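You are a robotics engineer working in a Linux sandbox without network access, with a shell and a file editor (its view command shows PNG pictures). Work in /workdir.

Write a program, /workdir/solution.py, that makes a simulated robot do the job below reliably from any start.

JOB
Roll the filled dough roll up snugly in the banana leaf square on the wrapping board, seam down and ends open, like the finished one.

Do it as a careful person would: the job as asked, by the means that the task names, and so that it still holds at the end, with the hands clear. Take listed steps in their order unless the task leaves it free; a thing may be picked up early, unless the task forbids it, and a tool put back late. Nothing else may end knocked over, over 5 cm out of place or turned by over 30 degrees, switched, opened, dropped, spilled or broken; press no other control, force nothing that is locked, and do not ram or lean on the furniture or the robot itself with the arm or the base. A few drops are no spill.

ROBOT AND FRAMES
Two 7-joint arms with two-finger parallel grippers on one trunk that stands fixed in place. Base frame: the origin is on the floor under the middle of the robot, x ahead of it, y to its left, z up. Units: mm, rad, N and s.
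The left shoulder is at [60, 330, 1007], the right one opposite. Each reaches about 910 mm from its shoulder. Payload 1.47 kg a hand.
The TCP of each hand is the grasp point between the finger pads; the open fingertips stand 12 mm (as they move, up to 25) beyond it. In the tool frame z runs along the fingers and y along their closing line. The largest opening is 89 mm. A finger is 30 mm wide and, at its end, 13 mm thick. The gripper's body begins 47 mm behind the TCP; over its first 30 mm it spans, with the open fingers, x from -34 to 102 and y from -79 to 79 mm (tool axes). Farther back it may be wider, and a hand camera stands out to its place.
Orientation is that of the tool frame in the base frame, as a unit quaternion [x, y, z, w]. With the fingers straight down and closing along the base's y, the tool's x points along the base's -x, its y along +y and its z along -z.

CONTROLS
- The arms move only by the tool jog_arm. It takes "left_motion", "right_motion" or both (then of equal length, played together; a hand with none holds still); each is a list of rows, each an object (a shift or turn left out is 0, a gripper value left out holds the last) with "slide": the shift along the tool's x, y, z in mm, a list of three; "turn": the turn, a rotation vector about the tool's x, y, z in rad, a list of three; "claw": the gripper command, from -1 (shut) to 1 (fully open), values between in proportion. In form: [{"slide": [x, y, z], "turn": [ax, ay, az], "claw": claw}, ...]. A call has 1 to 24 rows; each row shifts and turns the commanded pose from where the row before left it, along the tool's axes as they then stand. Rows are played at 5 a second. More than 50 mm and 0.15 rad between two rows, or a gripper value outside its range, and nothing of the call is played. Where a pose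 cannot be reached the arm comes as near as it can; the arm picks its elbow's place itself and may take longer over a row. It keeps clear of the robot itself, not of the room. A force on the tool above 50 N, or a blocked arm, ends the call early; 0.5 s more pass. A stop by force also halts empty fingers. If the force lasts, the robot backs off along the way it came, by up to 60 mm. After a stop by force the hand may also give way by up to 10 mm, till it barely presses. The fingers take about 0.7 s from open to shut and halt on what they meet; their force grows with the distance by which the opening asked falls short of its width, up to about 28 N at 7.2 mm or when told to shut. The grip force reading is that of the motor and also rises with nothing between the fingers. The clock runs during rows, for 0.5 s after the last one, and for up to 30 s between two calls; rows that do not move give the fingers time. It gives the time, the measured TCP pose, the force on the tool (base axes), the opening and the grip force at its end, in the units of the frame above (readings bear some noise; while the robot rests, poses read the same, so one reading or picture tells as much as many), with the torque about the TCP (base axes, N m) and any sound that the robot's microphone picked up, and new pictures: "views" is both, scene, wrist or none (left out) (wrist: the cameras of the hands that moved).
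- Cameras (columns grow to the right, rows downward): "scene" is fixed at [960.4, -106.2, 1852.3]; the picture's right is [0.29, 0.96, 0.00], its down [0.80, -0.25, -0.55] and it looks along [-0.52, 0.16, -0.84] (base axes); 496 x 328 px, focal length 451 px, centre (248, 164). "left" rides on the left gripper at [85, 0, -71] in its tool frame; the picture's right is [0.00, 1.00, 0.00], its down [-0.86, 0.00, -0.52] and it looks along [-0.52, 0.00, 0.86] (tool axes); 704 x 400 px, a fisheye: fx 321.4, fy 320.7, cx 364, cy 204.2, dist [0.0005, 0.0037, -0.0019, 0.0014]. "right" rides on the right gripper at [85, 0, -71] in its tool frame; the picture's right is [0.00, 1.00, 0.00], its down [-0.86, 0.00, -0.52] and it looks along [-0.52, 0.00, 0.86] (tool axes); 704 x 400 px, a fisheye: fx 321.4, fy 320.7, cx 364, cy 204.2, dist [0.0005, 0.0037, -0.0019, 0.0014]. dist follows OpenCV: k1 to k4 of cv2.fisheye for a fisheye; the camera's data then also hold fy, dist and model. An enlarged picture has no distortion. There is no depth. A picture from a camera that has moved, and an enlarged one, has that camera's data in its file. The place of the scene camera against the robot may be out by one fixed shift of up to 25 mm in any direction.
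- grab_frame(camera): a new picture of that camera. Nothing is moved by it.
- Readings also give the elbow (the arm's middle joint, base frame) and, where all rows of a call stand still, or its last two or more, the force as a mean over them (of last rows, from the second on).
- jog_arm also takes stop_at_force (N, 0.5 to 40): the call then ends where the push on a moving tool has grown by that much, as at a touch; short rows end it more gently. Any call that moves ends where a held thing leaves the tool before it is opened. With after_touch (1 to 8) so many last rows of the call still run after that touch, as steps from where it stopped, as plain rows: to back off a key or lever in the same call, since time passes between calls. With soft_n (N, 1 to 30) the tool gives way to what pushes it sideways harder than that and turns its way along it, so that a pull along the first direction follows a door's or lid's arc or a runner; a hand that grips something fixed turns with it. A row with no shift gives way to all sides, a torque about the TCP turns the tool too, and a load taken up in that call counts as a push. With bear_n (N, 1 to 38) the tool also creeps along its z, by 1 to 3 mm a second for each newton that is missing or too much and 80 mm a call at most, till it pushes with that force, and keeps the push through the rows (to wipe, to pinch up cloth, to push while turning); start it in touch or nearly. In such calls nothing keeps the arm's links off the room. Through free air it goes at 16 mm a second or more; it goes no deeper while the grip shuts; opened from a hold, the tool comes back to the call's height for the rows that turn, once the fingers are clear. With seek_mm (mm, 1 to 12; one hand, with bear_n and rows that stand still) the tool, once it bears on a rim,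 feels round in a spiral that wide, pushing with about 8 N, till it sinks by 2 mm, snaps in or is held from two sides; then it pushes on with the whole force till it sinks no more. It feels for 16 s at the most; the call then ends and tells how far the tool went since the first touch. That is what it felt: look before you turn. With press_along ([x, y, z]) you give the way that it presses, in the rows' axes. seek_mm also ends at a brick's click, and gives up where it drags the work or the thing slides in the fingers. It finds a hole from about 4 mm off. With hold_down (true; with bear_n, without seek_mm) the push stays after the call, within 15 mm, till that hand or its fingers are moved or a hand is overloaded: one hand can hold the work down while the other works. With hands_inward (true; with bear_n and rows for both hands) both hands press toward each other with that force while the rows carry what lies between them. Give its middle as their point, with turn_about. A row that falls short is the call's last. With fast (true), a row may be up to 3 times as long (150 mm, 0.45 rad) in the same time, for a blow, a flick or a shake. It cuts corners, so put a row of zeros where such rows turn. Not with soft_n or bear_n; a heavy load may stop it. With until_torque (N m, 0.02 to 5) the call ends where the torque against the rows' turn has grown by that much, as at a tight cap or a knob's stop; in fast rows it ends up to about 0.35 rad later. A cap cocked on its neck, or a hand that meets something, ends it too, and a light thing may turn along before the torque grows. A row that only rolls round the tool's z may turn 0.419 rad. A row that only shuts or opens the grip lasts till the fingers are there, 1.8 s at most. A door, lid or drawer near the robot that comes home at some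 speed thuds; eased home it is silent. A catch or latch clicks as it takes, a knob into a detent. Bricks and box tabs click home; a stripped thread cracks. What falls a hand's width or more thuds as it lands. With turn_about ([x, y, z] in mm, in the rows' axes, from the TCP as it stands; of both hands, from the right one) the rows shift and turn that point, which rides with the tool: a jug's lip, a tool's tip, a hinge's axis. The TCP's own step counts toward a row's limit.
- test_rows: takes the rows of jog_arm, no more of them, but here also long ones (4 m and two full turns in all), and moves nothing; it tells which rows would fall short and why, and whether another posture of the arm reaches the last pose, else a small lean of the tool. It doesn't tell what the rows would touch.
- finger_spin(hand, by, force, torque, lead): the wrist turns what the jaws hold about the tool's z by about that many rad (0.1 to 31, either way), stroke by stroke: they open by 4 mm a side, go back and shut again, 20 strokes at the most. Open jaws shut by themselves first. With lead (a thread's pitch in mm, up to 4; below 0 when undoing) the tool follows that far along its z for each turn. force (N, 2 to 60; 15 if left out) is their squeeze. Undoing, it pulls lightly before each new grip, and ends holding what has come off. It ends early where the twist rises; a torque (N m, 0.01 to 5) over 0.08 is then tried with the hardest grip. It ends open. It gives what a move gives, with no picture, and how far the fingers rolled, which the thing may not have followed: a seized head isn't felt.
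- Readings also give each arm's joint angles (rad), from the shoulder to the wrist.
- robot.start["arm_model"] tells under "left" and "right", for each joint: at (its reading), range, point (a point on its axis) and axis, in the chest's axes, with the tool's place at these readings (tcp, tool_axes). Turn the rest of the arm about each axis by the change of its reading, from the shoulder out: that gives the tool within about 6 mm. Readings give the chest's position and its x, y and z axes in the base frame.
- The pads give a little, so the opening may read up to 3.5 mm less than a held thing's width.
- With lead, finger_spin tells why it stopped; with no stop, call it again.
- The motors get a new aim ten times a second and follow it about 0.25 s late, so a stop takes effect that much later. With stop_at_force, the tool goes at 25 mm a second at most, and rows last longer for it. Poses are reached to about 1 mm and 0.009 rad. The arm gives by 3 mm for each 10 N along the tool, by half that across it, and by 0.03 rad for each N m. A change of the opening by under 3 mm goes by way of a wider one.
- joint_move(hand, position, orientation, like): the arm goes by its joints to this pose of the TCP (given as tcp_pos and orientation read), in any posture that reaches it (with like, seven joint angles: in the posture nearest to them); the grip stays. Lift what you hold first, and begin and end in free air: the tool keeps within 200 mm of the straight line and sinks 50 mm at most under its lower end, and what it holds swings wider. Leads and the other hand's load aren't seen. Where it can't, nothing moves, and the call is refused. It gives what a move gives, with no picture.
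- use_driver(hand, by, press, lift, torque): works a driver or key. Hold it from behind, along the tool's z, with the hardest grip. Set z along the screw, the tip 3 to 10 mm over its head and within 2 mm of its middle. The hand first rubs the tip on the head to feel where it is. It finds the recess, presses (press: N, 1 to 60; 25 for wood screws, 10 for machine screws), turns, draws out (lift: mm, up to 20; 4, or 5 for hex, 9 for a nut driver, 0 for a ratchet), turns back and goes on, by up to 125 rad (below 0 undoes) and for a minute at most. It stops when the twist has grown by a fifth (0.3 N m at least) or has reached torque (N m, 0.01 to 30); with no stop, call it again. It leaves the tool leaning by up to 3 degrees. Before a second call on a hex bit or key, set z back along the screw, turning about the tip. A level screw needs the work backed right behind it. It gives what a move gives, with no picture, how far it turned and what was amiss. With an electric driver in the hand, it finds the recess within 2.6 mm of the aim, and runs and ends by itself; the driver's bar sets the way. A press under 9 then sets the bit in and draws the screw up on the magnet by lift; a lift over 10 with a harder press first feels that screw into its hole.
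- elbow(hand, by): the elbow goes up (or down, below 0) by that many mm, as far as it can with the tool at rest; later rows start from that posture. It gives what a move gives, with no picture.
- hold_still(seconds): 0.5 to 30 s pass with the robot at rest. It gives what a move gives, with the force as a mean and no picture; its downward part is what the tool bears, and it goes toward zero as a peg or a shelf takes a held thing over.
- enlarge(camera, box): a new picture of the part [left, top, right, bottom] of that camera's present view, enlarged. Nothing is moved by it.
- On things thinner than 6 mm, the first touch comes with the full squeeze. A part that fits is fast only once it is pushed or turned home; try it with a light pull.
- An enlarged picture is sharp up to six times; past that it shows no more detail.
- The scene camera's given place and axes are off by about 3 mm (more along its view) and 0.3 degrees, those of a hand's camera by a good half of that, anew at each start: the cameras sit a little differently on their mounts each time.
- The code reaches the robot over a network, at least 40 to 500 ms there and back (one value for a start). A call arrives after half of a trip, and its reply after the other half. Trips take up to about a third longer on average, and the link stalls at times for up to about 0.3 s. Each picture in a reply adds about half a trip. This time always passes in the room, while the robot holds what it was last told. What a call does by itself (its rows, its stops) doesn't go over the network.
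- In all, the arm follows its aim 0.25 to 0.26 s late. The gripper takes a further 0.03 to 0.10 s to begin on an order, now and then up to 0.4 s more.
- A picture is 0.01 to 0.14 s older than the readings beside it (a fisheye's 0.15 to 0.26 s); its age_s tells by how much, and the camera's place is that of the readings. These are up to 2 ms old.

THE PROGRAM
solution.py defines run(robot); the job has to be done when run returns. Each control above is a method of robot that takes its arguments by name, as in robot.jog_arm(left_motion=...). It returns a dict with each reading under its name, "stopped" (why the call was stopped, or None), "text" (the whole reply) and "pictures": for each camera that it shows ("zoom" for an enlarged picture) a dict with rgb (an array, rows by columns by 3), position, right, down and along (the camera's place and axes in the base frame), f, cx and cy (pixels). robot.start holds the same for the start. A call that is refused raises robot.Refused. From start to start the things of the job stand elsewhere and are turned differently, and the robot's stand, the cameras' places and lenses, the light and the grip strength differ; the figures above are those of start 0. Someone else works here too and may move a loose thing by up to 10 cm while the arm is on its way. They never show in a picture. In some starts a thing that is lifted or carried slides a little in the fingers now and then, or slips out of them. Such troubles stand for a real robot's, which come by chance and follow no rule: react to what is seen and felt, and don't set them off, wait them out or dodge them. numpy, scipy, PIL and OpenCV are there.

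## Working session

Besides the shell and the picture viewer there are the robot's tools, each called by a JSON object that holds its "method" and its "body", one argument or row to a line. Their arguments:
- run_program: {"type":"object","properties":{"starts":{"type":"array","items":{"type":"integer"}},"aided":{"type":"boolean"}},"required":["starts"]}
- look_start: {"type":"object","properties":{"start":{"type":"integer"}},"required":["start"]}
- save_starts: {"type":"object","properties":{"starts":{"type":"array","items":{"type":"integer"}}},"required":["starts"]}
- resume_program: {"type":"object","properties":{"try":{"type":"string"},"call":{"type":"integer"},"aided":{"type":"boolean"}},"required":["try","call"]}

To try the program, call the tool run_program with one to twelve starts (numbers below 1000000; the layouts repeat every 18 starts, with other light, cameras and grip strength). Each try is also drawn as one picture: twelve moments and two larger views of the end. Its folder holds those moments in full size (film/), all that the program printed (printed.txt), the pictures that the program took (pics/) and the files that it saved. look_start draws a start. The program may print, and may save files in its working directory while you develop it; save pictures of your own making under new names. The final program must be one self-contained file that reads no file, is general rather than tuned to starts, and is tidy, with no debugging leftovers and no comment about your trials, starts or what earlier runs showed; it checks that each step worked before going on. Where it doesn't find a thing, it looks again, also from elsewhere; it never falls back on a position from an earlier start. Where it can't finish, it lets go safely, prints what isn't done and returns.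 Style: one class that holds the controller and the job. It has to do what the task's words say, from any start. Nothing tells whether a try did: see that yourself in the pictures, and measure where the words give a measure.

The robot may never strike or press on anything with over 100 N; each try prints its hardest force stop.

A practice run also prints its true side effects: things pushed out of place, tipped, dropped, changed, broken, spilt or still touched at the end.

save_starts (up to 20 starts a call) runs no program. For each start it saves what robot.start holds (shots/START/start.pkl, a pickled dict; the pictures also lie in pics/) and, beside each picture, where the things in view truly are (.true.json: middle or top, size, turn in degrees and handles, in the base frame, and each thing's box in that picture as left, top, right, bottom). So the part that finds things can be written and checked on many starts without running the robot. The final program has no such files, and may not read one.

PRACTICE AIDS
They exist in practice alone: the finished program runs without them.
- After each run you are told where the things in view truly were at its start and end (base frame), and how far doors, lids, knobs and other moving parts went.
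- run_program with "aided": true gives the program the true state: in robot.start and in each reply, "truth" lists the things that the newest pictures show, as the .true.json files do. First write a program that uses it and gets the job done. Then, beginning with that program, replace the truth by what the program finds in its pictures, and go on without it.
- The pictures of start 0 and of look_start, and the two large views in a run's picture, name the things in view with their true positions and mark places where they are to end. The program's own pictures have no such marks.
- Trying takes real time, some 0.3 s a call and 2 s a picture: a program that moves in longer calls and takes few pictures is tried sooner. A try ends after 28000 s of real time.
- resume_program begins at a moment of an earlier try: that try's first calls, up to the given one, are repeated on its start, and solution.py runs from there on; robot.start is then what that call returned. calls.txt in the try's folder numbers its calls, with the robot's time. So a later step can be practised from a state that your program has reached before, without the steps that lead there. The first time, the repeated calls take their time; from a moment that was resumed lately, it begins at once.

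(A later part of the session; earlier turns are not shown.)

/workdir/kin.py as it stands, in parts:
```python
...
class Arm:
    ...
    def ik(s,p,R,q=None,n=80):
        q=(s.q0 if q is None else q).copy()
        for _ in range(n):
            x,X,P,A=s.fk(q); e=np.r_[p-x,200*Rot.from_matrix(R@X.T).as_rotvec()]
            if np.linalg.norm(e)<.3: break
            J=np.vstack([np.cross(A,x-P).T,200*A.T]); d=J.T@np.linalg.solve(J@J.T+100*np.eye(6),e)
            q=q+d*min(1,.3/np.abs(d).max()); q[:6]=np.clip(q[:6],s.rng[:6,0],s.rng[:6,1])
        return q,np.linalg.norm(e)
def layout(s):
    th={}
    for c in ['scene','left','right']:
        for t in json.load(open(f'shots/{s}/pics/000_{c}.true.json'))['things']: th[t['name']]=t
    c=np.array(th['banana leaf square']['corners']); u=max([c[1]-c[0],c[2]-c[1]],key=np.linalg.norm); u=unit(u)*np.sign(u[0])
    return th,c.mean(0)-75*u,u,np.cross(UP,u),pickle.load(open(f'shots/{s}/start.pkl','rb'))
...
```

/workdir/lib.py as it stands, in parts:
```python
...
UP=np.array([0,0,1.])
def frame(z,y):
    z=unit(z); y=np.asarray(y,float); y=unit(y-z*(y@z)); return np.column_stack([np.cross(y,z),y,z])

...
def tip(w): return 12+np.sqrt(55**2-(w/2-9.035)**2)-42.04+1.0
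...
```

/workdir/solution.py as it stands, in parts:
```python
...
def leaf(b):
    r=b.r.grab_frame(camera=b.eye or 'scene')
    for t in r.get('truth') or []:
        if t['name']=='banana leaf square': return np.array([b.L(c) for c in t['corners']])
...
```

View /workdir/m.png

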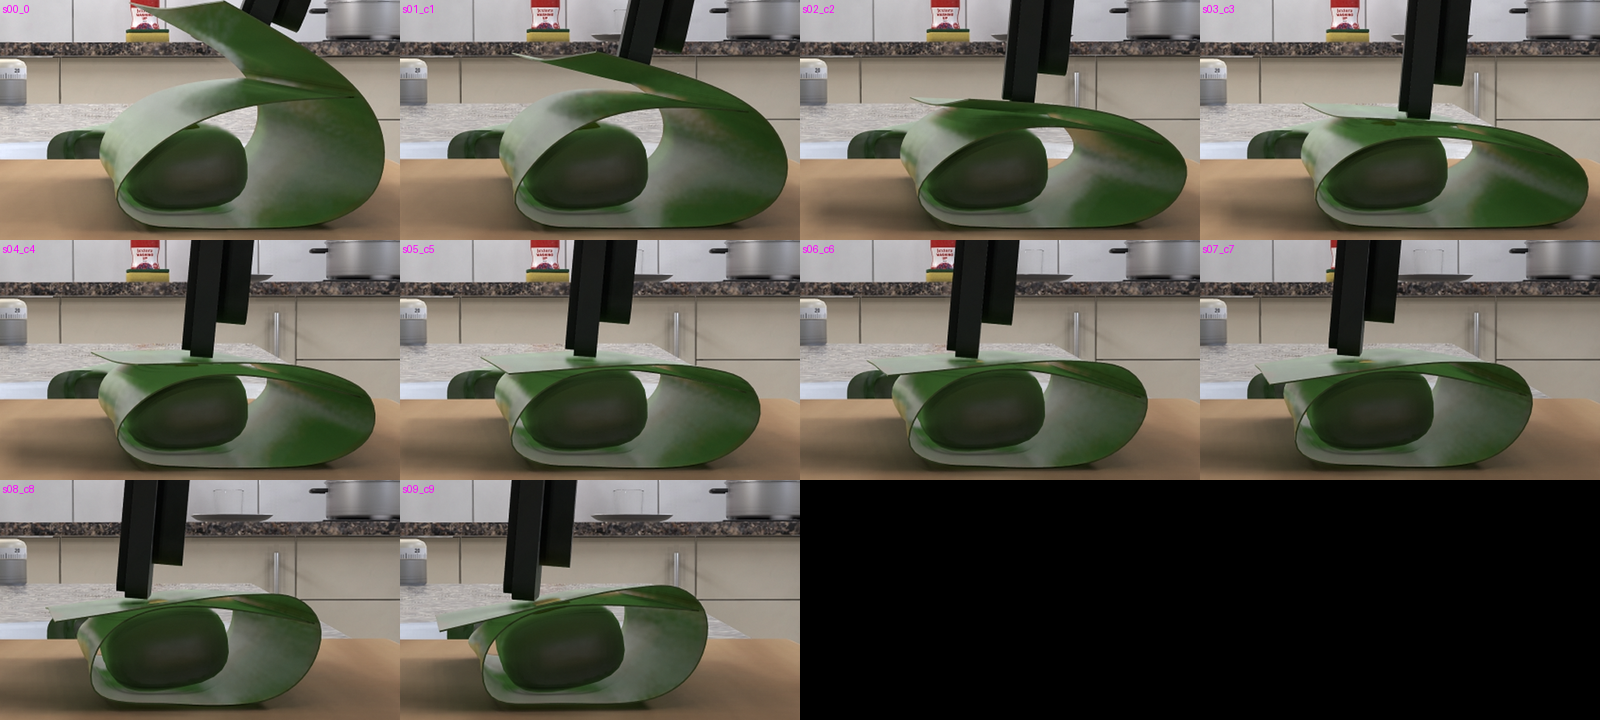

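```bash
cd /workdir && cat kin.py && ls shots/0 shots/0/pics && python3 - <<'EOF'
import pickle,numpy as np
s=pickle.load(open('/workdir/shots/0/start.pkl','rb'))
print(s.keys()); print(s['text'][:1500]); 
for k,v in s['pictures'].items(): print(k,{a:(b if a!='rgb' else b.shape) for a,b in v.items()})
print(s['arm_model']['left'])
EOF
```

```text
import numpy as np, pickle, json
from scipy.spatial.transform import Rotation as Rot
from lib import frame,unit,UP,tip
def rodr(a,t):
    K=np.array([[0,-a[2],a[1]],[a[2],0,-a[0]],[-a[1],a[0],0]]); return np.eye(3)+np.sin(t)*K+(1-np.cos(t))*K@K
class Arm:
    def __init__(s,st,h):
        m=st['arm_model'][h]; s.q0=np.array(m['at']); s.rng=np.array(m['range']); c=np.array(st['chest position'])
        s.pt=np.array(m['point'])+c; s.ax=np.array([unit(a) for a in m['axis']]); s.tcp=np.array(m['tcp'])+c; s.R=np.array(m['tool_axes']).T
    def fk(s,q):
        R=np.eye(3); t=np.zeros(3); P=[];A=[]
        for i in range(7):
            P.append(R@s.pt[i]+t); A.append(R@s.ax[i]); r=rodr(s.ax[i],q[i]-s.q0[i]); t=R@(s.pt[i]-r@s.pt[i])+t; R=R@r
        return R@s.tcp+t,R@s.R,np.array(P),np.array(A)
    def ik(s,p,R,q=None,n=80):
        q=(s.q0 if q is None else q).copy()
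        for _ in range(n):
            x,X,P,A=s.fk(q); e=np.r_[p-x,200*Rot.from_matrix(R@X.T).as_rotvec()]
            if np.linalg.norm(e)<.3: break
            J=np.vstack([np.cross(A,x-P).T,200*A.T]); d=J.T@np.linalg.solve(J@J.T+100*np.eye(6),e)
            q=q+d*min(1,.3/np.abs(d).max()); q[:6]=np.clip(q[:6],s.rng[:6,0],s.rng[:6,1])
        return q,np.linalg.norm(e)
def layout(s):
    th={}
    for c in ['scene','left','right']:
        for t in json.load(open(f'shots/{s}/pics/000_{c}.true.json'))['things']: th[t['name']]=t
    c=np.array(th['banana leaf square']['corners']); u=max([c[1]-c[0],c[2]-c[1]],key=np.linalg.norm); u=unit(u)*np.sign(u[0])
    return th,c.mean(0)-75*u,u,np.cross(UP,u),pickle.load(open(f'shots/{s}/start.pkl','rb'))
if __name__=='__main__':
    for s in range(18):
        th,o,u,v,st=layout(s); out='%2d '%s
        for h in ('right','left'):
            a=Arm(st,h)
            for psi in ((0,) if h=='right' else (0,25)):
              for uu in (0,50,90):
                ok=[]
                for sg in (1,-1):
                    q=None; last=None
                    for t in ([-30,-25,-20,-15,-10,-5]+list(range(0,65,5)) if sg>0 else range(0,-65,-5)):
                        T=Rot.from_rotvec(v*np.radians(t)).as_matrix()@Rot.from_rotvec(-u*np.radians(psi)).as_matrix()
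                        R=T@frame(-UP,u); q,e=a.ik(o+uu*u+UP*10-R[:,2]*25,R,q)
                        if e<1 and q[3]>0.55: last=t
                        elif last is not None: break
                    ok.append(last)
                out+=' %s%d/%d:%s..%s'%(h[0],psi,uu,ok[1],ok[0])
              out+=' |'
        print(out, 'tub',np.round([(np.array(th['starch tub lid']['centre'])-o)@x for x in (u,v)]))
shots/0:
pics
start.pkl

shots/0/pics:
000_left.json
000_left.png
000_left.true.json
000_right.json
000_right.png
000_right.true.json
000_scene.json
000_scene.png
000_scene.true.json
dict_keys(['stopped', 'text', 'clock', 'left_tcp_pos', 'left_orientation', 'left_ft_force', 'left_moment', 'left_grip_width', 'left_gripper_force', 'left_joint angles', 'left_elbow', 'right_tcp_pos', 'right_orientation', 'right_ft_force', 'right_moment', 'right_grip_width', 'right_gripper_force', 'right_joint angles', 'right_elbow', 'chest position', 'chest axes', 'pictures', 'arm_model'])
clock: 0.0
left_tcp_pos: [399.4, 233.8, 1108.1]
left_orientation: [0.0, 1.0, 0.0, 0.0]
left_ft_force: [0.5, 0.3, -0.2]
left_moment: [-0.05, -0.03, 0.02]
left_grip_width: 89.0
left_gripper_force: 0.1
left_joint angles: [0.644, -0.435, -0.279, 2.037, -0.115, 1.524, -2.745]
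left_elbow: [3.5, 387.1, 1294.5]
right_tcp_pos: [371.2, -124.0, 1098.0]
right_orientation: [0.0, 1.0, 0.0, 0.0]
right_ft_force: [0.0, 0.8, -0.5]
right_moment: [-0.02, -0.01, 0.02]
right_grip_width: 88.8
right_gripper_force: 0.0
right_joint angles: [0.981, -0.372, -0.316, 2.014, -0.115, 1.484, -2.445]
right_elbow: [41.7, -390.1, 1296.8]
chest position: [-0.1, -0.0, 1007.1]
chest axes: [[1.0, 0.0, 0.0], [0.0, 1.0, 0.0], [0.0, 0.0, 1.0]]
scene {'position': array([ 960.4, -106.2, 1852.3]), 'right': array([0.293 , 0.9561, 0.    ]), 'down': array([ 0.8008, -0.2454, -0.5463]), 'along': array([-0.5223,  0.1601, -0.8376]), 'f': 450.6, 'cx': 248.0, 'cy': 164.0, 'age_s': 0.073, 'rgb': (328, 496, 3)}
right {'position': array([ 285.9, -124. , 1167.9]), 'right': array([ 4.e-04,  1.e+00, -9.e-04]), 'down': array([8.555e-01, 2.000e-04, 5.178e-01]), 'along': array([ 0.5178, -0.0009, -0.8555]), 'f': 321.4, 'cx': 364.0, 'cy': 204.2, 'fy': 320.7, 'dist': array([ 0.0005,  0.0037, -0.0019,  0.0014]), 'model': 'fisheye', 'age_s': 0.193, 'rgb': (400, 704, 3)}
left {'position': array([ 313.6,  233.9, 1178.8]), 'right': array([ 1.e-04,  1.e+00, -2.e-04]), 'down': array([ 0.8561, -0.    ,  0.5169]), 'along': array([ 5.169e-01, -3.000e-04, -8.561e-01]), 'f': 321.4, 'cx': 364.0, 'cy': 204.2, 'fy': 320.7, 'dist': array([ 0.0005,  0.0037, -0.0019,  0.0014]), 'model': 'fisheye', 'age_s': 0.19, 'rgb': (400, 704, 3)}
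{'at': [0.64403, -0.43406, -0.27855, 2.03715, -0.11606, 1.52402, -2.7461], 'range': [[-3.05433, 3.05433], [-2.02458, 2.05949], [-3.05433, 3.05433], [-0.05236, 3.15905], [-3.05433, 3.05433], [-1.65806, 3.10669], [-3.05433, 3.05433]], 'point': [[60.0, 330.0, 0.0], [60.0, 330.0, 0.0], [-38.5, 404.0, 265.8], [6.8, 388.0, 287.1], [329.3, 263.1, 347.9], [329.3, 263.1, 347.9], [399.4, 233.8, 250.9]], 'axis': [[0.0, 0.0, -1.0], [0.6004, 0.7997, 0.0], [0.3363, -0.2525, -0.9073], [0.3777, 0.9187, -0.1157], [-0.9218, 0.3849, 0.0469], [0.3853, 0.9228, 0.0], [0.0001, -0.0001, 1.0]], 'slides': [False, False, False, False, False, False, False], 'tcp': [399.4, 233.8, 101.1], 'tool_axes': [[-1.0, 0.0, 0.0001], [0.0, 1.0, 0.0001], [-0.0001, 0.0001, -1.0]]}
```

```bash
cd /workdir && python3 - <<'EOF'
import json,glob,pickle,numpy as np
for s in range(18):
    T={}
    for f in glob.glob(f'shots/{s}/pics/*.true.json'):
        for t in json.load(open(f))['things']: T[t['name']]=t
    st=pickle.load(open(f'shots/{s}/start.pkl','rb'))
    b=T['wrapping board']; a=np.radians(b['yaw']); v=np.array([np.cos(a),np.sin(a),0]); u=np.array([v[1],-v[0],0])
    if u[0]<0: u=-u
    v=np.cross([0,0,1],u); o=np.array(b['centre'])-95*u
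    L=lambda n:('%s(%d,%d,top%d)'%(n.split()[0][:5]+n.split()[-1][:3],(np.array(T[n]['centre'])-o)@u,(np.array(T[n]['centre'])-o)@v,T[n].get('foot_top_z',[0,818])[1]))
    print(s,'o',o[:2].round(),'yaw',round(np.degrees(np.arctan2(u[1],u[0]))),'chest',st['chest position'] if 'chest position' in st else '', ' '.join(L(n) for n in T if n!='wrapping board' and 'lid' not in n))
EOF
```

```text
0 o [532. -44.] yaw 45 chest [-0.1, -0.0, 1007.1] banansqu(92,0,top818) fillerol(148,279,top823) bluesau(128,275,top815) starctub(285,106,top900) steelbow(375,306,top890)
1 o [586. -53.] yaw 49 chest [0.2, 0.2, 1007.0] banansqu(92,0,top818) fillerol(69,224,top823) bluesau(99,249,top815) steelbow(413,272,top890) starctub(308,80,top900) finisrol(66,-248,top825) whitesau(66,-248,top815)
2 o [ 573. -205.] yaw 45 chest [0.2, -0.2, 1007.0] banansqu(92,0,top818) fillerol(96,270,top823) bluesau(115,292,top815) steelbow(410,299,top890)
3 o [ 598. -127.] yaw 46 chest [0.1, -0.1, 1006.9] banansqu(92,0,top818) fillerol(118,231,top823) bluesau(109,257,top815)
4 o [ 572. -127.] yaw 46 chest [-0.0, -0.2, 1007.0] banansqu(91,0,top818) fillerol(200,266,top818) bluesau(106,274,top815) steelbow(411,287,top890)Traceback (most recent call last):
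  File "<stdin>", line 7, in <module>
KeyError: 'wrapping board'
```

```bash
cd /workdir && cat > reach.py <<'EOF'
import numpy as np,json,glob,pickle
from kin import *
def lay(s):
    th,o,u,v,st=layout(s); return th,o-17.2*u,u,v,st
def hold(o,u,v,a,vv,z,lam=60,az=0):
    l=np.radians(lam); A=Rot.from_rotvec(UP*np.radians(az)).as_matrix(); w=A@v
    zz=-np.sin(l)*w-np.cos(l)*UP; y=-np.cos(l)*w+np.sin(l)*UP
    return o+a*u+vv*v+z*UP+7*y-zz*tip(0),frame(zz,y)
if __name__=='__main__':
  JH=np.array((0.2,-0.06,0.22,2.918,-0.457,-0.787,1.728)); JW=np.array((0.134,-0.492,0.185,2.883,-1.185,-0.487,-2.215))
  for s in range(18):
    th,o,u,v,st=lay(s); a=Arm(st,'left')
    L=lambda n:('%s(%d,%d)'%(n.split()[0][:5],(np.array(th[n]['centre'])-o)@u,(np.array(th[n]['centre'])-o)@v))
    print(s,'o',o[:2].round(),'yaw',round(np.degrees(np.arctan2(u[1],u[0]))),' '.join(L(n) for n in th if 'lid' not in n and 'board' not in n and 'leaf sq' not in n))
    for lam in (60,50):
      for vv,z in ((14,18),(130,100)):
        p,R=hold(o,u,v,75,vv,z,lam); q,e=a.ik(p,R,JH.copy(),300); print('    lam',lam,vv,np.round(q,2),round(e,1))
EOF
python3 reach.py
```

```text
0 o [532. -45.] yaw 46 fille(150,278) blue(131,274) starc(286,104) steel(378,304)
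    lam 60 14 [ 0.15  0.55  0.21  2.39 -0.45 -0.81  1.56] 0.0
    lam 60 130 [ 0.06  0.07  0.05  2.74 -0.84 -0.8   1.85] 0.0
    lam 50 14 [ 0.14  0.44  0.23  2.34 -0.56 -0.51  1.71] 0.0
    lam 50 130 [ 0.1  -0.02 -0.01  2.59 -1.28 -0.53  2.31] 0.1
1 o [585. -53.] yaw 49 fille(69,224) blue(99,249) steel(412,273) starc(309,80) finis(67,-248) white(67,-248)
    lam 60 14 [ 0.16  0.63  0.21  2.23 -0.4  -0.73  1.57] 0.0
    lam 60 130 [ 0.08  0.15  0.08  2.62 -0.72 -0.74  1.84] 0.0
    lam 50 14 [ 0.14  0.53  0.24  2.18 -0.5  -0.42  1.7 ] 0.1
    lam 50 130 [ 0.08  0.08  0.05  2.46 -1.2  -0.47  2.32] 0.1
2 o [ 572. -205.] yaw 45 fille(95,269) blue(114,291) steel(409,301)
    lam 60 14 [ 0.44  0.77  0.29  1.93 -0.04 -0.57  1.36] 0.0
    lam 60 130 [ 0.31  0.3   0.32  2.43 -0.2  -0.61  1.56] 0.0
    lam 50 14 [ 0.5   0.69  0.22  1.89  0.   -0.29  1.39] 0.0
    lam 50 130 [ 0.27  0.22  0.32  2.34 -0.41 -0.29  1.78] 0.1
3 o [ 598. -127.] yaw 46 fille(119,231) blue(109,257)
    lam 60 14 [ 0.26  0.72  0.27  2.03 -0.29 -0.61  1.51] 0.0
    lam 60 130 [ 0.16  0.26  0.2   2.47 -0.56 -0.65  1.77] 0.0
    lam 50 14 [ 0.26  0.64  0.28  1.99 -0.34 -0.32  1.59] 0.0
    lam 50 130 [ 0.04  0.2   0.27  2.32 -1.07 -0.35  2.27] 0.1
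4 o [ 571. -128.] yaw 46 fille(200,266) blue(106,274) steel(410,288)
    lam 60 14 [ 0.28  0.68  0.27  2.13 -0.24 -0.66  1.48] 0.1
    lam 60 130 [ 0.17  0.2   0.21  2.56 -0.5  -0.68  1.74] 0.0
    lam 50 14 [ 0.29  0.59  0.27  2.08 -0.27 -0.37  1.55] 0.0
    lam 50 130 [ 0.12  0.13  0.21  2.42 -0.97 -0.38  2.19] 0.2
5 o [ 595. -200.] yaw 52 fille(18,277) blue(110,246) steel(424,263) starc(311,76)
    lam 60 14 [ 0.53  0.78  0.24  1.9   0.2  -0.59  1.27] 0.0
    lam 60 130 [ 0.42  0.31  0.33  2.41  0.19 -0.62  1.37] 0.0
    lam 50 14 [ 0.66  0.69  0.09  1.85  0.29 -0.29  1.29] 0.1
    lam 50 130 [ 0.6   0.21  0.15  2.34  0.28 -0.29  1.33] 0.2
6 o [ 560. -137.] yaw 43 fille(63,368) blue(51,239) steel(359,306) starc(276,103) finis(70,-249) white(70,-249)
    lam 60 14 [ 0.27  0.69  0.28  2.12 -0.31 -0.65  1.5 ] 0.1
    lam 60 130 [ 0.16  0.22  0.21  2.54 -0.61 -0.69  1.78] 0.0
    lam 50 14 [ 0.26  0.6   0.3   2.07 -0.36 -0.36  1.58] 0.1
    lam 50 130 [ 0.11  0.15  0.21  2.37 -1.12 -0.4   2.29] 0.2
7 o [ 554. -161.] yaw 48 fille(163,220) blue(118,237) steel(408,282) starc(307,87) bean(457,94)
    lam 60 14 [ 0.41  0.68  0.29  2.13  0.02 -0.69  1.36] 0.0
    lam 60 130 [ 0.29  0.18  0.32  2.6  -0.13 -0.68  1.56] 0.0
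    lam 50 14 [ 0.48  0.58  0.22  2.09  0.07 -0.39  1.37] 0.1
    lam 50 130 [ 0.27  0.08  0.29  2.52 -0.34 -0.34  1.77] 0.1
8 o [ 353. -135.] yaw -4 fille(108,306) blue(124,264) finis(74,-255) white(74,-255) starc(271,103)
    lam 60 14 [ 0.2   0.77  0.27  1.89 -1.66 -0.8   2.17] 0.0
    lam 60 130 [ 0.1   0.5   0.1   2.   -1.85 -1.05  2.32] 0.2
    lam 50 14 [ 0.28  0.7   0.25  1.77 -1.95 -0.7   2.55] 0.0
    lam 50 130 [ 0.17  0.44  0.1   1.91 -2.06 -0.96  2.59] 0.0
9 o [ 547. -211.] yaw 43 fille(169,310) blue(143,271) steel(370,300) starc(288,97) bean(437,117) soup(537,266)
    lam 60 14 [ 0.44  0.75  0.31  1.99 -0.04 -0.6   1.35] 0.0
    lam 60 130 [ 0.3   0.27  0.33  2.47 -0.22 -0.63  1.57] 0.0
    lam 50 14 [ 0.51  0.66  0.24  1.94  0.   -0.31  1.37] 0.0
    lam 50 130 [ 0.26  0.19  0.34  2.38 -0.45 -0.3   1.81] 0.3
10 o [ 346. -124.] yaw -16 fille(-40,273) blue(-15,266) finis(136,-242) white(136,-242) starc(251,150)
    lam 60 14 [ 0.3   0.91  0.19  1.55 -1.94 -0.99  2.4 ] 0.0
    lam 60 130 [ 0.16  0.72  0.09  1.59 -2.06 -1.23  2.47] 0.0
    lam 50 14 [ 0.39  0.84  0.14  1.49 -2.13 -0.92  2.65] 0.0
    lam 50 130 [ 0.23  0.66  0.08  1.53 -2.21 -1.16  2.66] 0.1
11 o [ 564. -153.] yaw 46 fille(143,248) blue(160,276) steel(381,303) starc(290,103) bean(440,117)
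    lam 60 14 [ 0.34  0.7   0.28  2.1  -0.15 -0.65  1.43] 0.1
    lam 60 130 [ 0.22  0.21  0.26  2.55 -0.37 -0.67  1.67] 0.0
    lam 50 14 [ 0.37  0.6   0.26  2.05 -0.15 -0.36  1.48] 0.0
    lam 50 130 [ 0.16  0.13  0.27  2.43 -0.77 -0.35  2.05] 0.2
12 o [ 527. -131.] yaw 47 fille(131,271) steel(400,302) starc(303,105) blue(104,289) bean(453,115) soup(563,257)
    lam 60 14 [ 0.34  0.62  0.3   2.27 -0.08 -0.75  1.4 ] 0.0
    lam 60 130 [ 0.23  0.1   0.27  2.72 -0.3  -0.72  1.65] 0.1
    lam 50 14 [ 0.39  0.51  0.26  2.24 -0.06 -0.45  1.44] 0.0
    lam 50 130 [ 0.23 -0.01  0.21  2.61 -0.66 -0.39  1.99] 0.1
13 o [ 535. -216.] yaw 39 fille(82,243) blue(107,281) steel(364,319) starc(295,111)
    lam 60 14 [ 0.41  0.76  0.33  1.98 -0.15 -0.58  1.39] 0.0
    lam 60 130 [ 0.27  0.29  0.32  2.45 -0.39 -0.62  1.65] 0.0
    lam 50 14 [ 0.45  0.67  0.29  1.94 -0.12 -0.3   1.42] 0.0
    lam 50 130 [ 0.15  0.22  0.4   2.33 -0.76 -0.3   2.01] 0.2
14 o [594. -91.] yaw 38 fille(32,368) blue(19,269) steel(330,323) starc(263,115)
    lam 60 14 [ 0.07  0.76  0.29  1.97 -0.78 -0.59  1.75] 0.1
    lam 60 130 [ 0.02  0.34  0.1   2.31 -1.12 -0.73  2.07] 0.0
    lam 50 14 [-0.11  0.74  0.52  1.9  -1.01 -0.24  1.91] 0.1
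    lam 50 130 [ 0.02  0.3   0.12  2.1  -1.65 -0.54  2.65] 0.3
15 o [ 553. -243.] yaw 48 fille(61,337) blue(105,252) starc(317,95) steel(418,290)
    lam 60 14 [ 0.61  0.79  0.26  1.89  0.28 -0.59  1.21] 0.1
    lam 60 130 [ 0.5   0.32  0.37  2.4   0.28 -0.63  1.31] 0.0
    lam 50 14 [ 0.77  0.7   0.08  1.83  0.41 -0.28  1.2 ] 0.2
    lam 50 130 [ 0.72  0.22  0.16  2.31  0.48 -0.3   1.17] 0.1
16 o [ 499. -127.] yaw 43 fille(214,237) blue(196,270) steel(395,308) starc(313,104) bean(462,125)
    lam 60 14 [ 0.31  0.59  0.31  2.34 -0.19 -0.78  1.43] 0.0
    lam 60 130 [ 0.2   0.07  0.22  2.75 -0.5  -0.75  1.73] 0.1
    lam 50 14 [ 0.33  0.47  0.29  2.3  -0.2  -0.47  1.5 ] 0.3
    lam 50 130 [ 0.23 -0.03  0.13  2.62 -0.94 -0.44  2.15] 0.1
17 o [466. -99.] yaw 45 fille(142,280) blue(142,280) finis(99,-245) white(100,-245) starc(320,100) steel(410,300)
    lam 60 14 [ 0.31  0.52  0.32  2.5  -0.12 -0.88  1.41] 0.0
    lam 60 130 [ 0.21 -0.06  0.23  2.92 -0.44 -0.79  1.72] 0.1
    lam 50 14 [ 0.33  0.38  0.3   2.48 -0.12 -0.56  1.47] 0.0
    lam 50 130 [ 0.28 -0.19  0.08  2.8  -0.86 -0.45  2.11] 0.3
```

```bash
mkdir -p /workdir/src && cd /workdir && cat > src/a_head.py <<'EOF'
"""Rolls the filled dough roll up in the banana leaf square, seam down and ends open.

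The work is described in the board's frame: u runs from the board's near edge away from
the robot, v along that edge to the left, z up from the board's top.

1. The dough is laid across the leaf, and the leaf is slid till it overhangs the near edge.
2. The short flap is scooped up and held against the dough, and both are turned half round.
3. The short flap is laid over the dough; the left hand keeps it down.
4. The long flap is scooped up, rolled over the short one and drawn tight.
5. The roll is lifted a little and set down on the free end, which its weight then holds.
"""
import cv2
import numpy as np
from scipy import ndimage, optimize
from scipy.spatial.transform import Rotation

UP = np.array([0.0, 0.0, 1.0])
COUNTER_Z = 800.0
BOARD_Z = 818.0
BOARD_SIZE = (190.0, 260.0)
LEAF_SIZE = (150.0, 115.0)
DOUGH_SIZE = (26.0, 72.0, 17.0)
SHORT_FLAP = 59.0      # leaf between its near edge and the middle of the dough
OVERHANG = 20.0        # leaf beyond the board's edge, for a finger to get under
NEAR, MIDDLE, FAR = -1, 0, 1
LEFT_REST = np.array([330.0, 520.0, 1150.0])
LEFT_POSTURE = (0.2, 0.2, 0.25, 2.5, -0.5, -0.7, 1.7)


class Setback(Exception):
    """A step did not come out as it should."""


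def unit(vector):
    return np.asarray(vector, float) / np.linalg.norm(vector)


def heading(angle):
    return np.array([np.cos(angle), np.sin(angle), 0.0])


def wrap(angle, period=2 * np.pi):
    return (angle + period / 2) % period - period / 2


def tool_axes(along, closing):
    """Orientation with the fingers pointing `along` and closing on the line `closing`."""
    z = unit(along)
    y = unit(closing - z * (closing @ z))
    return np.column_stack([np.cross(y, z), y, z])


def tip_reach(width):
    """How far the fingertips stand beyond the TCP at this opening."""
    return np.sqrt(55.0 ** 2 - (width / 2 - 9.0) ** 2) - 29.0


class LeafRoller:
    def __init__(self, robot):
        self.robot = robot
        self.last = robot.start
        self.aim = {hand: self.pose(hand) for hand in ("left", "right")}
        self.rest_axes = self.aim["left"][1]
        self.spin = np.pi / 2          # heading of the right hand's closing line, unwrapped
        self.origin = None             # the board's frame
        self.yaw = None
        self.turned = False            # right hand half a turn round, camera on its right
        self.left_at_work = False

EOF
cat > src/b_motion.py <<'EOF'
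    # ------------------------------------------------------------------ moving

    def pose(self, hand):
        return (np.array(self.last[hand + "_tcp_pos"], float),
                Rotation.from_quat(self.last[hand + "_orientation"]).as_matrix())

    def move(self, hand, path, step=40.0, turn=0.14, wait=0, **options):
        """Goes through (position, axes, opening) poses; gives the reason of a stop, if any."""
        position, axes = self.aim[hand]
        rows = []
        for goal, goal_axes, width in path:
            twist = Rotation.from_matrix(axes.T @ goal_axes).as_rotvec()
            count = int(max(1, np.ceil(np.linalg.norm(goal - position) / step),
                            np.ceil(np.linalg.norm(twist) / turn)))
            for _ in range(count):
                row = {"slide": (axes.T @ (goal - position) / count).tolist(),
                       "turn": (twist / count).tolist()}
                if width is not None:
                    row["claw"] = float(np.clip(width / 44.5 - 1, -1, 1))
                rows.append(row)
                axes = axes @ Rotation.from_rotvec(twist / count).as_matrix()
            position, axes = goal, goal_axes
        rows += [{"slide": [0, 0, 0]}] * wait
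        self.aim[hand] = (position, axes)
        for first in range(0, len(rows), 24):
            self.last = self.robot.jog_arm(**{hand + "_motion": rows[first:first + 24]}, **options)
            if self.last["stopped"]:
                self.aim[hand] = self.pose(hand)
                return self.last["stopped"]
        if "bear_n" in options:
            self.aim[hand] = self.pose(hand)
        elif np.linalg.norm(self.pose(hand)[0] - position) > 12:
            self.aim[hand] = self.pose(hand)
            return "out of reach"
        return None

    def go(self, hand, path, **options):
        """Like move, for a path that has to be played to its end."""
        stopped = self.move(hand, path, **options)
        if stopped:
            raise Setback("the %s hand was stopped: %s" % (hand, stopped))

    def settle(self, hand):
        """Takes out what is left between the aim and the measured pose."""
        goal = self.aim[hand] + (None,)
        self.go(hand, [goal], wait=1)
        self.aim[hand] = self.pose(hand)
        self.go(hand, [goal], wait=1)

    def swing(self, hand, goal, posture):
        position, axes, _ = goal
        self.last = self.robot.joint_move(
            hand=hand, position=position.tolist(), like=list(posture),
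            orientation=Rotation.from_matrix(axes).as_quat().tolist())
        self.aim[hand] = (position, axes)
        if self.last["stopped"]:
            self.aim[hand] = self.pose(hand)
            raise Setback("the %s arm was stopped: %s" % (hand, self.last["stopped"]))

    def upright(self, tips, spin, width):
        """Right-hand path to fingers straight down, closing along the heading `spin`.

        The wrist can't turn round and round, so the way from the last heading is spelled out.
        """
        start = self.aim["right"][0]
        goal = tips + UP * tip_reach(width)
        count = int(abs(spin - self.spin) / 1.2) + 1
        path = [(start + (goal - start) * share,
                 tool_axes(-UP, heading(self.spin + (spin - self.spin) * share)), width)
                for share in np.linspace(0, 1, count + 1)[1:]]
        self.spin = spin
        return path

    # ------------------------------------------------------------------ the board's frame

    def direction(self, u, v, z):
        return u * heading(self.yaw) + v * heading(self.yaw + np.pi / 2) + z * UP

    def point(self, u, v, z):
        return self.origin + self.direction(u, v, z)

    def local(self, point):
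        offset = np.asarray(point, float) - self.origin
        return np.array([offset @ heading(self.yaw), offset @ heading(self.yaw + np.pi / 2),
                         offset[2]])

    def finger(self, side, u, z, lean, width, v=0.0):
        """Right-hand pose with the inner tip edge of one finger (or their middle) at u, v, z.

        The fingers close along u; a positive lean tilts the hand toward the robot, in degrees.
        """
        lean = np.radians(lean)
        along = self.direction(np.sin(lean), 0, -np.cos(lean))
        across = self.direction(np.cos(lean), 0, np.sin(lean))
        position = self.point(u, v, z) - side * across * width / 2 - along * tip_reach(width)
        return position, tool_axes(along, -across if self.turned else across), width

    def stroke(self, side, points, v=0.0, pace=3.0):
        """Poses that lead a fingertip slowly through (u, z, lean, opening) points."""
        points = np.array(points, float)
        path = []
        for start, goal in zip(points, points[1:]):
            du, dz, dlean, dwidth = np.abs(goal - start)
            count = int(np.ceil(max(np.hypot(du, dz), dlean / 1.5, dwidth / 2, 0.1) / pace))
            path += [self.finger(side, *(start + (goal - start) * (i + 1) / count), v=v)
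                     for i in range(count)]
        return path

    def left_finger(self, u, v, z):
        """Left-hand pose, shut and reaching in from the left, its lower tip edge at u, v, z."""
        slant = np.radians(60)
        along = self.direction(0, -np.sin(slant), -np.cos(slant))
        across = self.direction(0, -np.cos(slant), np.sin(slant))
        return self.point(u, v, z) + 7 * across - along * tip_reach(0), tool_axes(along, across), 0

EOF
cat > src/d_job.py <<'EOF'
    # ------------------------------------------------------------------ laying out

    def holding(self, asked):
        return (self.last["right_grip_width"] > asked + 1.0
                and self.last["right_gripper_force"] > 2.5)

    def carry(self, path, asked, **options):
        """Moves with something in the right hand; tells whether it is still there."""
        for goal in path:
            for _ in range(3):
                stopped = self.move("right", [goal], **options)
                if not self.holding(asked):
                    return False
                if not stopped:
                    break
            else:
                raise Setback("the right hand was stopped: %s" % stopped)
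        return True

    def nearest_spin(self, angle):
        """Of the two headings of a closing line, the one that suits the right wrist."""
        middle = self.yaw - np.radians(50)
        return middle + wrap(angle - middle, np.pi)

    def pick_dough(self):
        centre, angle = self.locate_dough()
        spin = self.nearest_spin(angle)
        self.go("right", self.upright(centre + UP * 16, spin, 44), step=20, turn=0.3)
        self.settle("right")
        self.go("right", self.upright(centre - UP * 3, spin, 44), step=5)
        self.go("right", self.upright(centre - UP * 3, spin, 30)
                + self.upright(centre - UP * 3, spin, 22), wait=2)
        lifted = np.array([centre[0], centre[1], BOARD_Z + 40])
        return self.holding(22) and self.carry(self.upright(lifted, spin, 22), 22, step=15)

    def lay_dough(self):
        """Brings the dough to its place on the leaf; tells whether it got there in the hand."""
        for _ in range(3):
            edge, angle = self.leaf
            place = edge + SHORT_FLAP * heading(angle)
            if not self.carry(self.upright(place + UP * 40, angle, 22), 22, step=25):
                return False
            self.look_at_leaf()
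            if np.linalg.norm(self.leaf[0] - edge) < 10:
                break
        edge, angle = self.leaf
        place = edge + SHORT_FLAP * heading(angle)
        if not self.carry(self.upright(place + UP * 16, angle, 22), 22, step=10):
            return False
        self.settle("right")
        self.move("right", self.upright(place + UP * 5.5, angle, 22), step=3, wait=1)
        self.go("right", self.upright(place + UP * 5.5, angle, 36), wait=2)
        self.go("right", self.upright(place + UP * 45, angle, 36), step=15)
        return True

    def slide_leaf(self):
        """Two fingertips draw the leaf square to the board and out over its near edge."""
        edge, angle = self.leaf
        reach = SHORT_FLAP + 40
        start = edge + reach * heading(angle)
        goal = self.point(reach - OVERHANG, np.clip(self.local(edge)[1], -15, 15), 0)
        self.go("right", self.upright(start + UP * 45, angle - np.pi / 2, 60), step=30, turn=0.3)
        self.go("right", self.upright(start + UP * 6, self.spin, 60), step=15)
        self.settle("right")
        if not self.move("right", self.upright(start - UP * 5, self.spin, 60), step=1,
                         stop_at_force=2):
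            raise Setback("the fingertips did not find the board")
        goal[2] = self.aim["right"][0][2] - tip_reach(60)
        self.go("right", self.upright(goal, self.yaw - np.pi / 2, 60), step=4, turn=0.05, wait=1,
                bear_n=2.5)
        self.go("right", self.upright(goal + UP * 45, self.spin, 60), step=10)

    def lay_out(self):
        """Ends with the dough across the overhanging leaf; gives the dough's u."""
        for _ in range(12):
            dough = self.survey()
            edge, angle = self.leaf
            if dough is not None:
                offset = dough[0] - edge
                flap, aside = offset @ heading(angle), offset @ heading(angle + np.pi / 2)
                skew = np.degrees(wrap(dough[1] - angle, np.pi))
            if dough is None or abs(flap - SHORT_FLAP) > 1.5 or abs(aside) > 4 or abs(skew) > 3:
                if not (self.pick_dough() and self.lay_dough()):
                    print("The dough is not in the hand; looking for it again.")
                    position, axes = self.aim["right"]
                    self.go("right", [(position + UP * 50, axes, 44)], step=20)
            elif (abs(self.local(edge)[0] + OVERHANG) > 3 or abs(self.local(edge)[1]) > 30
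                  or abs(angle - self.yaw) > np.radians(1.5)):
                self.slide_leaf()
            else:
                self.origin = self.point(0, self.local(dough[0])[1], 0)
                return self.local(dough[0])[0]
        raise Setback("the dough and the leaf could not be laid out")

    # ------------------------------------------------------------------ rolling

    def scoop(self, width, v=0.0):
        """Puts the near finger under the overhanging flap and lifts it over the board's edge."""
        self.go("right", [self.finger(NEAR, -35, 60, 20, width, v),
                          self.finger(NEAR, -33, 10, 55, width, v),
                          self.finger(NEAR, -31, -8.5, 55, width, v)], step=20)
        self.settle("right")
        self.go("right", self.stroke(NEAR, [(-31, -8.5, 55, width), (-6, -8.5, 55, width),
                                            (-4, 3, 55, width)], v))

    def half_turn(self, u, z, width):
        """Path that turns the right hand round on the spot, one way or back."""
        self.turned = not self.turned
        return self.upright(self.point(u, 0, z), self.yaw - np.pi * self.turned, width)

    def raise_short_flap(self, c):
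        """Holds the short flap against the dough and turns both; gives the dough's new u."""
        self.scoop(70)
        self.go("right", self.stroke(NEAR, [
            (-4, 3, 55, 70), (c - 35, 9, 55, 70), (c - 28, 8, 25, 60), (c - 24, 2.5, 0, 46),
            (c - 13.5, 3.5, 0, 27), (c - 11, 3.5, 0, 22)]), wait=1)
        if not self.holding(22):
            raise Setback("the fingers missed the dough")
        self.note("clamped")
        goal = LEAF_SIZE[0] - SHORT_FLAP - OVERHANG
        held = (self.carry([self.finger(MIDDLE, c, 6, 0, 22),
                            self.finger(MIDDLE, goal - 20, 6, 0, 22)], 22, step=8)
                and self.carry(self.half_turn(goal - 20, 6, 22), 22, turn=0.27)
                and self.carry([self.finger(MIDDLE, goal, 6, 0, 22)], 22, step=6))
        if not held:
            raise Setback("the dough slipped from the fingers")
        self.move("right", [self.finger(MIDDLE, goal, 3.5, 0, 22)], wait=1)
        self.note("turned")
        return goal

    def fold_short_flap(self, c):
        """Lays the short flap over the dough and leaves the left hand keeping it there."""
        self.go("right", self.stroke(FAR, [
            (c + 11, 3.5, 0, 22), (c + 15, 4.5, 0, 40), (c + 16, 6, 0, 70), (c + 17, 19, 0, 70),
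            (c + 12, 24, 0, 70), (c + 2, 23, 0, 70), (c - 5, 20.5, 0, 70)]))
        self.note("folded")
        self.bring_left(c + 10)
        self.go("left", [self.left_finger(c + 10, 38, 40)], step=15)
        self.settle("left")
        self.go("left", [self.left_finger(c + 10, 38, 19)], step=4, wait=1)
        self.go("right", [self.finger(FAR, c - 5, 60, 0, 70)], step=10)
        self.note("kept")

    def roll_long_flap(self, c):
        """Rolls the long flap over the short one and draws it tight."""
        v = -10
        self.scoop(80, v)
        self.go("right", self.stroke(NEAR, [
            (-4, 3, 55, 80), (c - 50, 8, 55, 80), (c - 40, 22, 45, 80), (c - 27, 30, 30, 80),
            (c - 16, 32, 20, 80), (c - 8, 30, 20, 80)], v))
        self.note("over")
        self.go("left", [self.left_finger(c + 22, 42, 26), self.left_finger(c + 40, 90, 45)],
                step=8)
        self.note("let")
        self.go("right", self.stroke(NEAR, [
            (c - 8, 30, 20, 80), (c - 4, 23, 10, 80), (c - 1, 18.7, 5, 80),
            (c + 9, 18.3, 5, 80)], v, pace=2.0), wait=1)
        self.note("tight")

    def grip_roll(self, c):
        """The left hand pins the long flap while the right takes the roll by its sides."""
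        v = -10
        self.go("left", [self.left_finger(c + 2, 70, 60), self.left_finger(c + 2, 17, 36)], step=15)
        self.settle("left")
        self.go("left", [self.left_finger(c + 2, 17, 20)], step=4, wait=1)
        self.go("left", [self.aim["left"] + (None,)], wait=8, bear_n=1.0, hold_down=True,
                press_along=(self.aim["left"][1].T @ -UP).tolist())
        self.note("pinned")
        self.go("right", [self.finger(NEAR, c + 9, 40, 5, 80, v),
                          self.finger(FAR, c + 22, 40, 0, 50, v)], step=10)
        self.settle("right")
        self.note("lifted")
        self.go("right", self.stroke(FAR, [
            (c + 22, 40, 0, 50), (c + 22, 17, 0, 50), (c + 19, 10, 0, 50), (c + 16, 5.5, 0, 46),
            (c + 15, 5.5, 0, 31), (c + 13, 5.5, 0, 24)], v), wait=1)
        if not self.holding(24):
            raise Setback("the fingers missed the roll")
        self.go("left", [self.left_finger(c + 2, 22, 28), self.left_finger(c + 2, 90, 50)], step=8)
        self.rest_left()
        self.note("gripped")
        self.origin = self.point(0, v, 0)

    def set_on_seam(self, c):
        """Lifts the roll till its free end hangs, and lays it down on that end."""
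        held = (self.carry([self.finger(MIDDLE, c + 1, 20, 0, 24),
                            self.finger(MIDDLE, c + 15, 38, 0, 24)], 24, step=6)
                and self.carry(self.half_turn(c + 15, 38, 24), 24, turn=0.27)
                and self.carry([self.finger(NEAR, c + 25, 30, 35, 24)], 24, step=6, turn=0.1))
        if not held:
            raise Setback("the roll slipped from the fingers")
        self.settle("right")
        self.note("hanging")
        self.move("right", self.stroke(NEAR, [
            (c + 25, 30, 35, 24), (c + 25, 20, 35, 24), (c + 15, 13, 25, 24)]), wait=1)
        self.note("trailing")
        self.move("right", self.stroke(NEAR, [(c + 15, 13, 25, 24),
            (c + 2, 8.5, 0, 24), (c - 10, 7.5, 0, 24), (c - 12, 5.5, 0, 24)]), wait=1)
        self.note("down")
        self.go("right", [self.finger(MIDDLE, c, 5.5, 0, 30), self.finger(MIDDLE, c, 5.5, 0, 46)],
                wait=3)
        self.go("right", [self.finger(MIDDLE, c, 70, 0, 46)], step=8)
        self.note("end")

    def bring_left(self, u):
        self.go("left", [self.aim["left"] + (0,)])
        self.swing("left", self.left_finger(u, 130, 100), LEFT_POSTURE)
        self.left_at_work = True

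    def rest_left(self):
        if self.left_at_work:
            u = self.local(self.aim["left"][0])[0]
            self.go("left", [self.left_finger(u, 130, 100)], step=20)
            self.swing("left", (LEFT_REST, self.rest_axes, 0), self.rest_posture)
            self.left_at_work = False

    def work(self):
        self.go("left", [(LEFT_REST, self.rest_axes, None)])
        self.rest_posture = self.last["left_joint angles"]
        self.find_board()
        c = self.lay_out()
        c = self.raise_short_flap(c)
        self.fold_short_flap(c)
        self.roll_long_flap(c)
        self.grip_roll(c)
        self.set_on_seam(c)


EOF
cat > src/x_aided.py <<'EOF'
import pickle
from PIL import Image
class Dev(LeafRoller):
    k=0; side=False
    def truth(self,cam='right',tag=None):
        r=self.robot.grab_frame(camera=cam); T={t['name']:t for t in r.get('truth') or []}
        self.pic=r['pictures'][cam]
        if tag:
            pickle.dump(dict(pic=self.pic,truth=T,origin=self.origin,yaw=self.yaw,tcp=self.pose('right'),w=self.last['right_grip_width']),open('k%02d_%s.pkl'%(self.k,tag),'wb')); self.k+=1
        return T
    def setboard(self,b):
        a=wrap(np.radians(b['yaw'])+np.pi/2-0.4,np.pi)+0.4; self.yaw=a; self.origin=np.array([*b['centre'][:2],818.])-95*heading(a)
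    def setleaf(self,t):
        c=np.array(t['corners'],float); e=max([c[1]-c[0]+c[2]-c[3],c[2]-c[1]+c[3]-c[0]],key=np.linalg.norm); a=self.yaw+wrap(np.arctan2(e[1],e[0])-self.yaw,np.pi)
        m=c.mean(0); m[2]=818; self.leaf=(m-75*heading(a),a)
    def find_board(self):
        T={t['name']:t for t in self.robot.start['truth']}; self.T0=T
        c=np.array(T['banana leaf square']['corners'],float); e=max([c[1]-c[0],c[2]-c[1]],key=np.linalg.norm); self.yaw=wrap(np.arctan2(e[1],e[0])-0.4,np.pi)+0.4
        self.setleaf(T['banana leaf square']); self.dough=np.array(T['filled dough roll']['centre'])
    def look_at_leaf(self):
        self.setleaf(self.truth(tag='carry')['banana leaf square'])
    def survey(self):
        edge,a=self.leaf
        self.turned=False
        self.go('right',self.upright(edge+60*heading(a)+UP*100,self.yaw,89),turn=.3,wait=2)
        T=self.truth(tag='survey'); self.setboard(T['wrapping board']); self.setleaf(T['banana leaf square'])
        d=T.get('filled dough roll')
        if d: self.dough=np.array(d['centre'])
        if d and d['centre'][2]>822:
            print('survey leaf',self.local(self.leaf[0]).round(1),round(np.degrees(self.leaf[1]-self.yaw),1),'dough',self.local(d['centre']).round(1),round(np.degrees(wrap(np.radians(d['yaw']+90)-self.yaw,np.pi))))
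            return np.array(d['centre']),np.radians(d['yaw']+90)
    def locate_dough(self):
        spin=self.spin
        for i in range(2):
            self.go('right',self.upright(np.array([*self.dough[:2],818+70.]),spin,70),turn=.3,wait=2)
            d=self.truth(tag='dough')['filled dough roll']; self.dough=np.array(d['centre']); spin=self.nearest_spin(np.radians(d['yaw']+90))
        return self.dough,np.radians(d['yaw']+90)
    def note(self,tag):
        T=self.truth(tag=tag); t=T.get('banana leaf square'); d=T.get('filled dough roll'); s='%-8s t%3d '%(tag,self.last['clock'])
        if t: s+=' '.join('(%.0f %.0f %.0f)'%tuple(p) for p in sorted([self.local(c) for c in t['corners']],key=lambda p:(p[1]>0,p[0])))+' top %d'%(t['top_z']-818)
        if d: s+=' | D %s yaw %d tilt %d'%(self.local(d['centre']).round(1),np.degrees(wrap(np.radians(d['yaw']+90)-self.yaw,np.pi)).round(),d['tilt'])
        B=np.column_stack([heading(self.yaw),heading(self.yaw+np.pi/2),UP])
        print(s,'| w',self.last['right_grip_width'],'Fr',(B.T@self.last['right_ft_force']).round(1),'Fl',(B.T@self.last['left_ft_force']).round(1),flush=True)
        if self.side and tag in('hanging','trailing','down','end'): self.snap(tag)
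    def rest_left(self):
        u=self.local(self.aim['left'][0])[0]
        self.go("left", [self.left_finger(u, 130, 100)], step=20)
        R=tool_axes(self.direction(0,-np.cos(.6),-np.sin(.6)),self.direction(1,0,0)); p=self.point(85,290,30)-R@np.array([85,0,-71.])
        try:
            self.swing('left',(p+UP*100,R,0),(0.134,-0.492,0.185,2.883,-1.185,-0.487,-2.215)); self.go('left',[(p,R,89)],step=25,wait=3); self.side=True
            self.eye=self.robot.grab_frame(camera='left')['pictures']['left']; self.snap('gripped')
        except Exception as e: print('no side view',e)
    def snap(self,tag,u=85,z=22,rad=55):
        cam=self.eye; d=self.point(u,0,z)-cam['position']; x,y,zz=d@cam['right'],d@cam['down'],d@cam['along']; r=np.hypot(x,y)+1e-9; t=np.arctan2(r,zz)
        px,py=cam['cx']+cam['f']*t*x/r,cam['cy']+cam['f']*t*y/r; R=rad*cam['f']/np.linalg.norm(d)
        pic=self.robot.enlarge(camera='left',box=[int(px-R),int(py-.7*R),int(px+R),int(py+.7*R)])['pictures']['zoom']
        Image.fromarray(np.ascontiguousarray(pic['rgb'][::-1,::-1])).save('s%02d_%s.png'%(self.k,tag))
def run(robot):
    d=Dev(robot)
    try: d.work()
    except Setback as e: print('SETBACK',e); d.note('fail')
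EOF
cat src/a_head.py src/b_motion.py src/d_job.py src/x_aided.py > solution.py && python3 -c "import solution"
```

```text
(no output)
```

{"method": "run_program", "body": {
  "starts": [0,8],
  "aided": true
}}

```text
start 0: the program crashed; ended at 66 s after 52 calls; force stops 0; side effects: none; picture: runs/034_start0/film.png
truly, at the start (base frame, mm): banana leaf square middle [597.0, 21.0, 818.0]; filled dough roll middle [439.0, 258.0, 813.0], turned -118.0 degrees; blue saucer middle [428.0, 241.0, 808.0], turned 124.0 degrees; starch tub lid middle [658.0, 233.0, 897.0], turned 135.0 degrees; starch tub middle [658.0, 233.0, 850.0], turned 135.0 degrees; steel mixing bowl middle [580.0, 438.0, 845.0], turned 135.0 degrees; wrapping board middle [599.0, 23.0, 809.0], turned -45.0 degrees; bean tub lid middle [753.0, 350.0, 897.0], turned 135.0 degrees
truly, at the end (base frame, mm): banana leaf square middle [597.0, 22.0, 818.0]; filled dough roll middle [586.0, 11.0, 827.0], turned -44.0 degrees; wrapping board middle [599.0, 23.0, 809.0], turned -45.0 degrees; starch tub lid middle [658.0, 233.0, 897.0], turned 135.0 degrees; starch tub middle [658.0, 233.0, 850.0], turned 135.0 degrees; finished leaf roll middle [746.0, -166.0, 815.0], turned -53.0 degrees; white saucer middle [746.0, -166.0, 808.0], turned 135.0 degrees; blue saucer middle [428.0, 241.0, 808.0], turned 124.0 degrees; bean tub lid middle [753.0, 350.0, 897.0], turned 135.0 degrees; bean tub middle [753.0, 350.0, 850.0], turned 135.0 degrees; steel mixing bowl middle [580.0, 438.0, 845.0], turned 135.0 degrees
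The dough is not in the hand; looking for it again.
survey leaf [17.9  1.4  0. ] -0.8 dough [82.3  9.9  9. ] -4
The dough is not in the hand; looking for it again.
survey leaf [18.2  0.4  0. ] 0.0 dough [83.7  8.5  9. ] 0
survey leaf [18.1  0.   0. ] 0.1 dough [77.3  0.7  9. ] 1
Traceback (most recent call last):
  File "solution.py", line 471, in run
    try: d.work()
         ~~~~~~^^
  File "solution.py", line 404, in work
    c = self.lay_out()
  File "solution.py", line 273, in lay_out
    self.slide_leaf()
    ~~~~~~~~~~~~~~~^^
  File "solution.py", line 246, in slide_leaf
    self.go("right", self.upright(start + UP * 45, angle - np.pi / 2, 60), step=30, turn=0.3)
    ~~~~~~~^^^^^^^^^^^^^^^^^^^^^^^^^^^^^^^^^^^^^^^^^^^^^^^^^^^^^^^^^^^^^^^^^^^^^^^^^^^^^^^^^^
  File "solution.py", line 108, in go
    stopped = self.move(hand, path, **options)
  File "solution.py", line 95, in move
    self.last = self.robot.jog_arm(**{hand + "_motion": rows[first:first + 24]}, **options)
                ~~~~~~~~~~~~~~~~~~^^^^^^^^^^^^^^^^^^^^^^^^^^^^^^^^^^^^^^^^^^^^^^^^^^^^^^^^^
Refused: row 1 steps farther than a row can; nothing moved

start 8: the program crashed; ended at 3 s after 2 calls; force stops 0; side effects: none; picture: runs/034_start8/film.png
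truly, at the start (base frame, mm): banana leaf square middle [445.0, -141.0, 818.0]; filled dough roll middle [481.0, 163.0, 813.0], turned -176.0 degrees; wrapping board middle [448.0, -142.0, 809.0], turned -94.0 degrees; blue saucer middle [494.0, 120.0, 808.0], turned 111.0 degrees; finished leaf roll middle [410.0, -395.0, 815.0], turned -98.0 degrees; white saucer middle [410.0, -395.0, 808.0], turned 90.0 degrees; starch tub lid middle [630.0, -50.0, 897.0], turned 90.0 degrees; starch tub middle [630.0, -50.0, 850.0], turned 90.0 degrees
truly, at the end (base frame, mm): banana leaf square middle [445.0, -141.0, 818.0]; filled dough roll middle [481.0, 163.0, 813.0], turned -176.0 degrees; wrapping board middle [448.0, -142.0, 809.0], turned -94.0 degrees; finished leaf roll middle [410.0, -395.0, 815.0], turned -98.0 degrees; white saucer middle [410.0, -395.0, 808.0], turned 90.0 degrees; starch tub lid middle [630.0, -50.0, 897.0], turned 90.0 degrees; starch tub middle [630.0, -50.0, 850.0], turned 90.0 degrees
Traceback (most recent call last):
  File "solution.py", line 471, in run
    try: d.work()
         ~~~~~~^^
  File "solution.py", line 404, in work
    c = self.lay_out()
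  File "solution.py", line 260, in lay_out
    dough = self.survey()
  File "solution.py", line 436, in survey
    self.go('right',self.upright(edge+60*heading(a)+UP*100,self.yaw,89),turn=.3,wait=2)
    ~~~~~~~^^^^^^^^^^^^^^^^^^^^^^^^^^^^^^^^^^^^^^^^^^^^^^^^^^^^^^^^^^^^^^^^^^^^^^^^^^^^
  File "solution.py", line 108, in go
    stopped = self.move(hand, path, **options)
  File "solution.py", line 95, in move
    self.last = self.robot.jog_arm(**{hand + "_motion": rows[first:first + 24]}, **options)
                ~~~~~~~~~~~~~~~~~~^^^^^^^^^^^^^^^^^^^^^^^^^^^^^^^^^^^^^^^^^^^^^^^^^^^^^^^^^
Refused: row 1 steps farther than a row can; nothing moved
```

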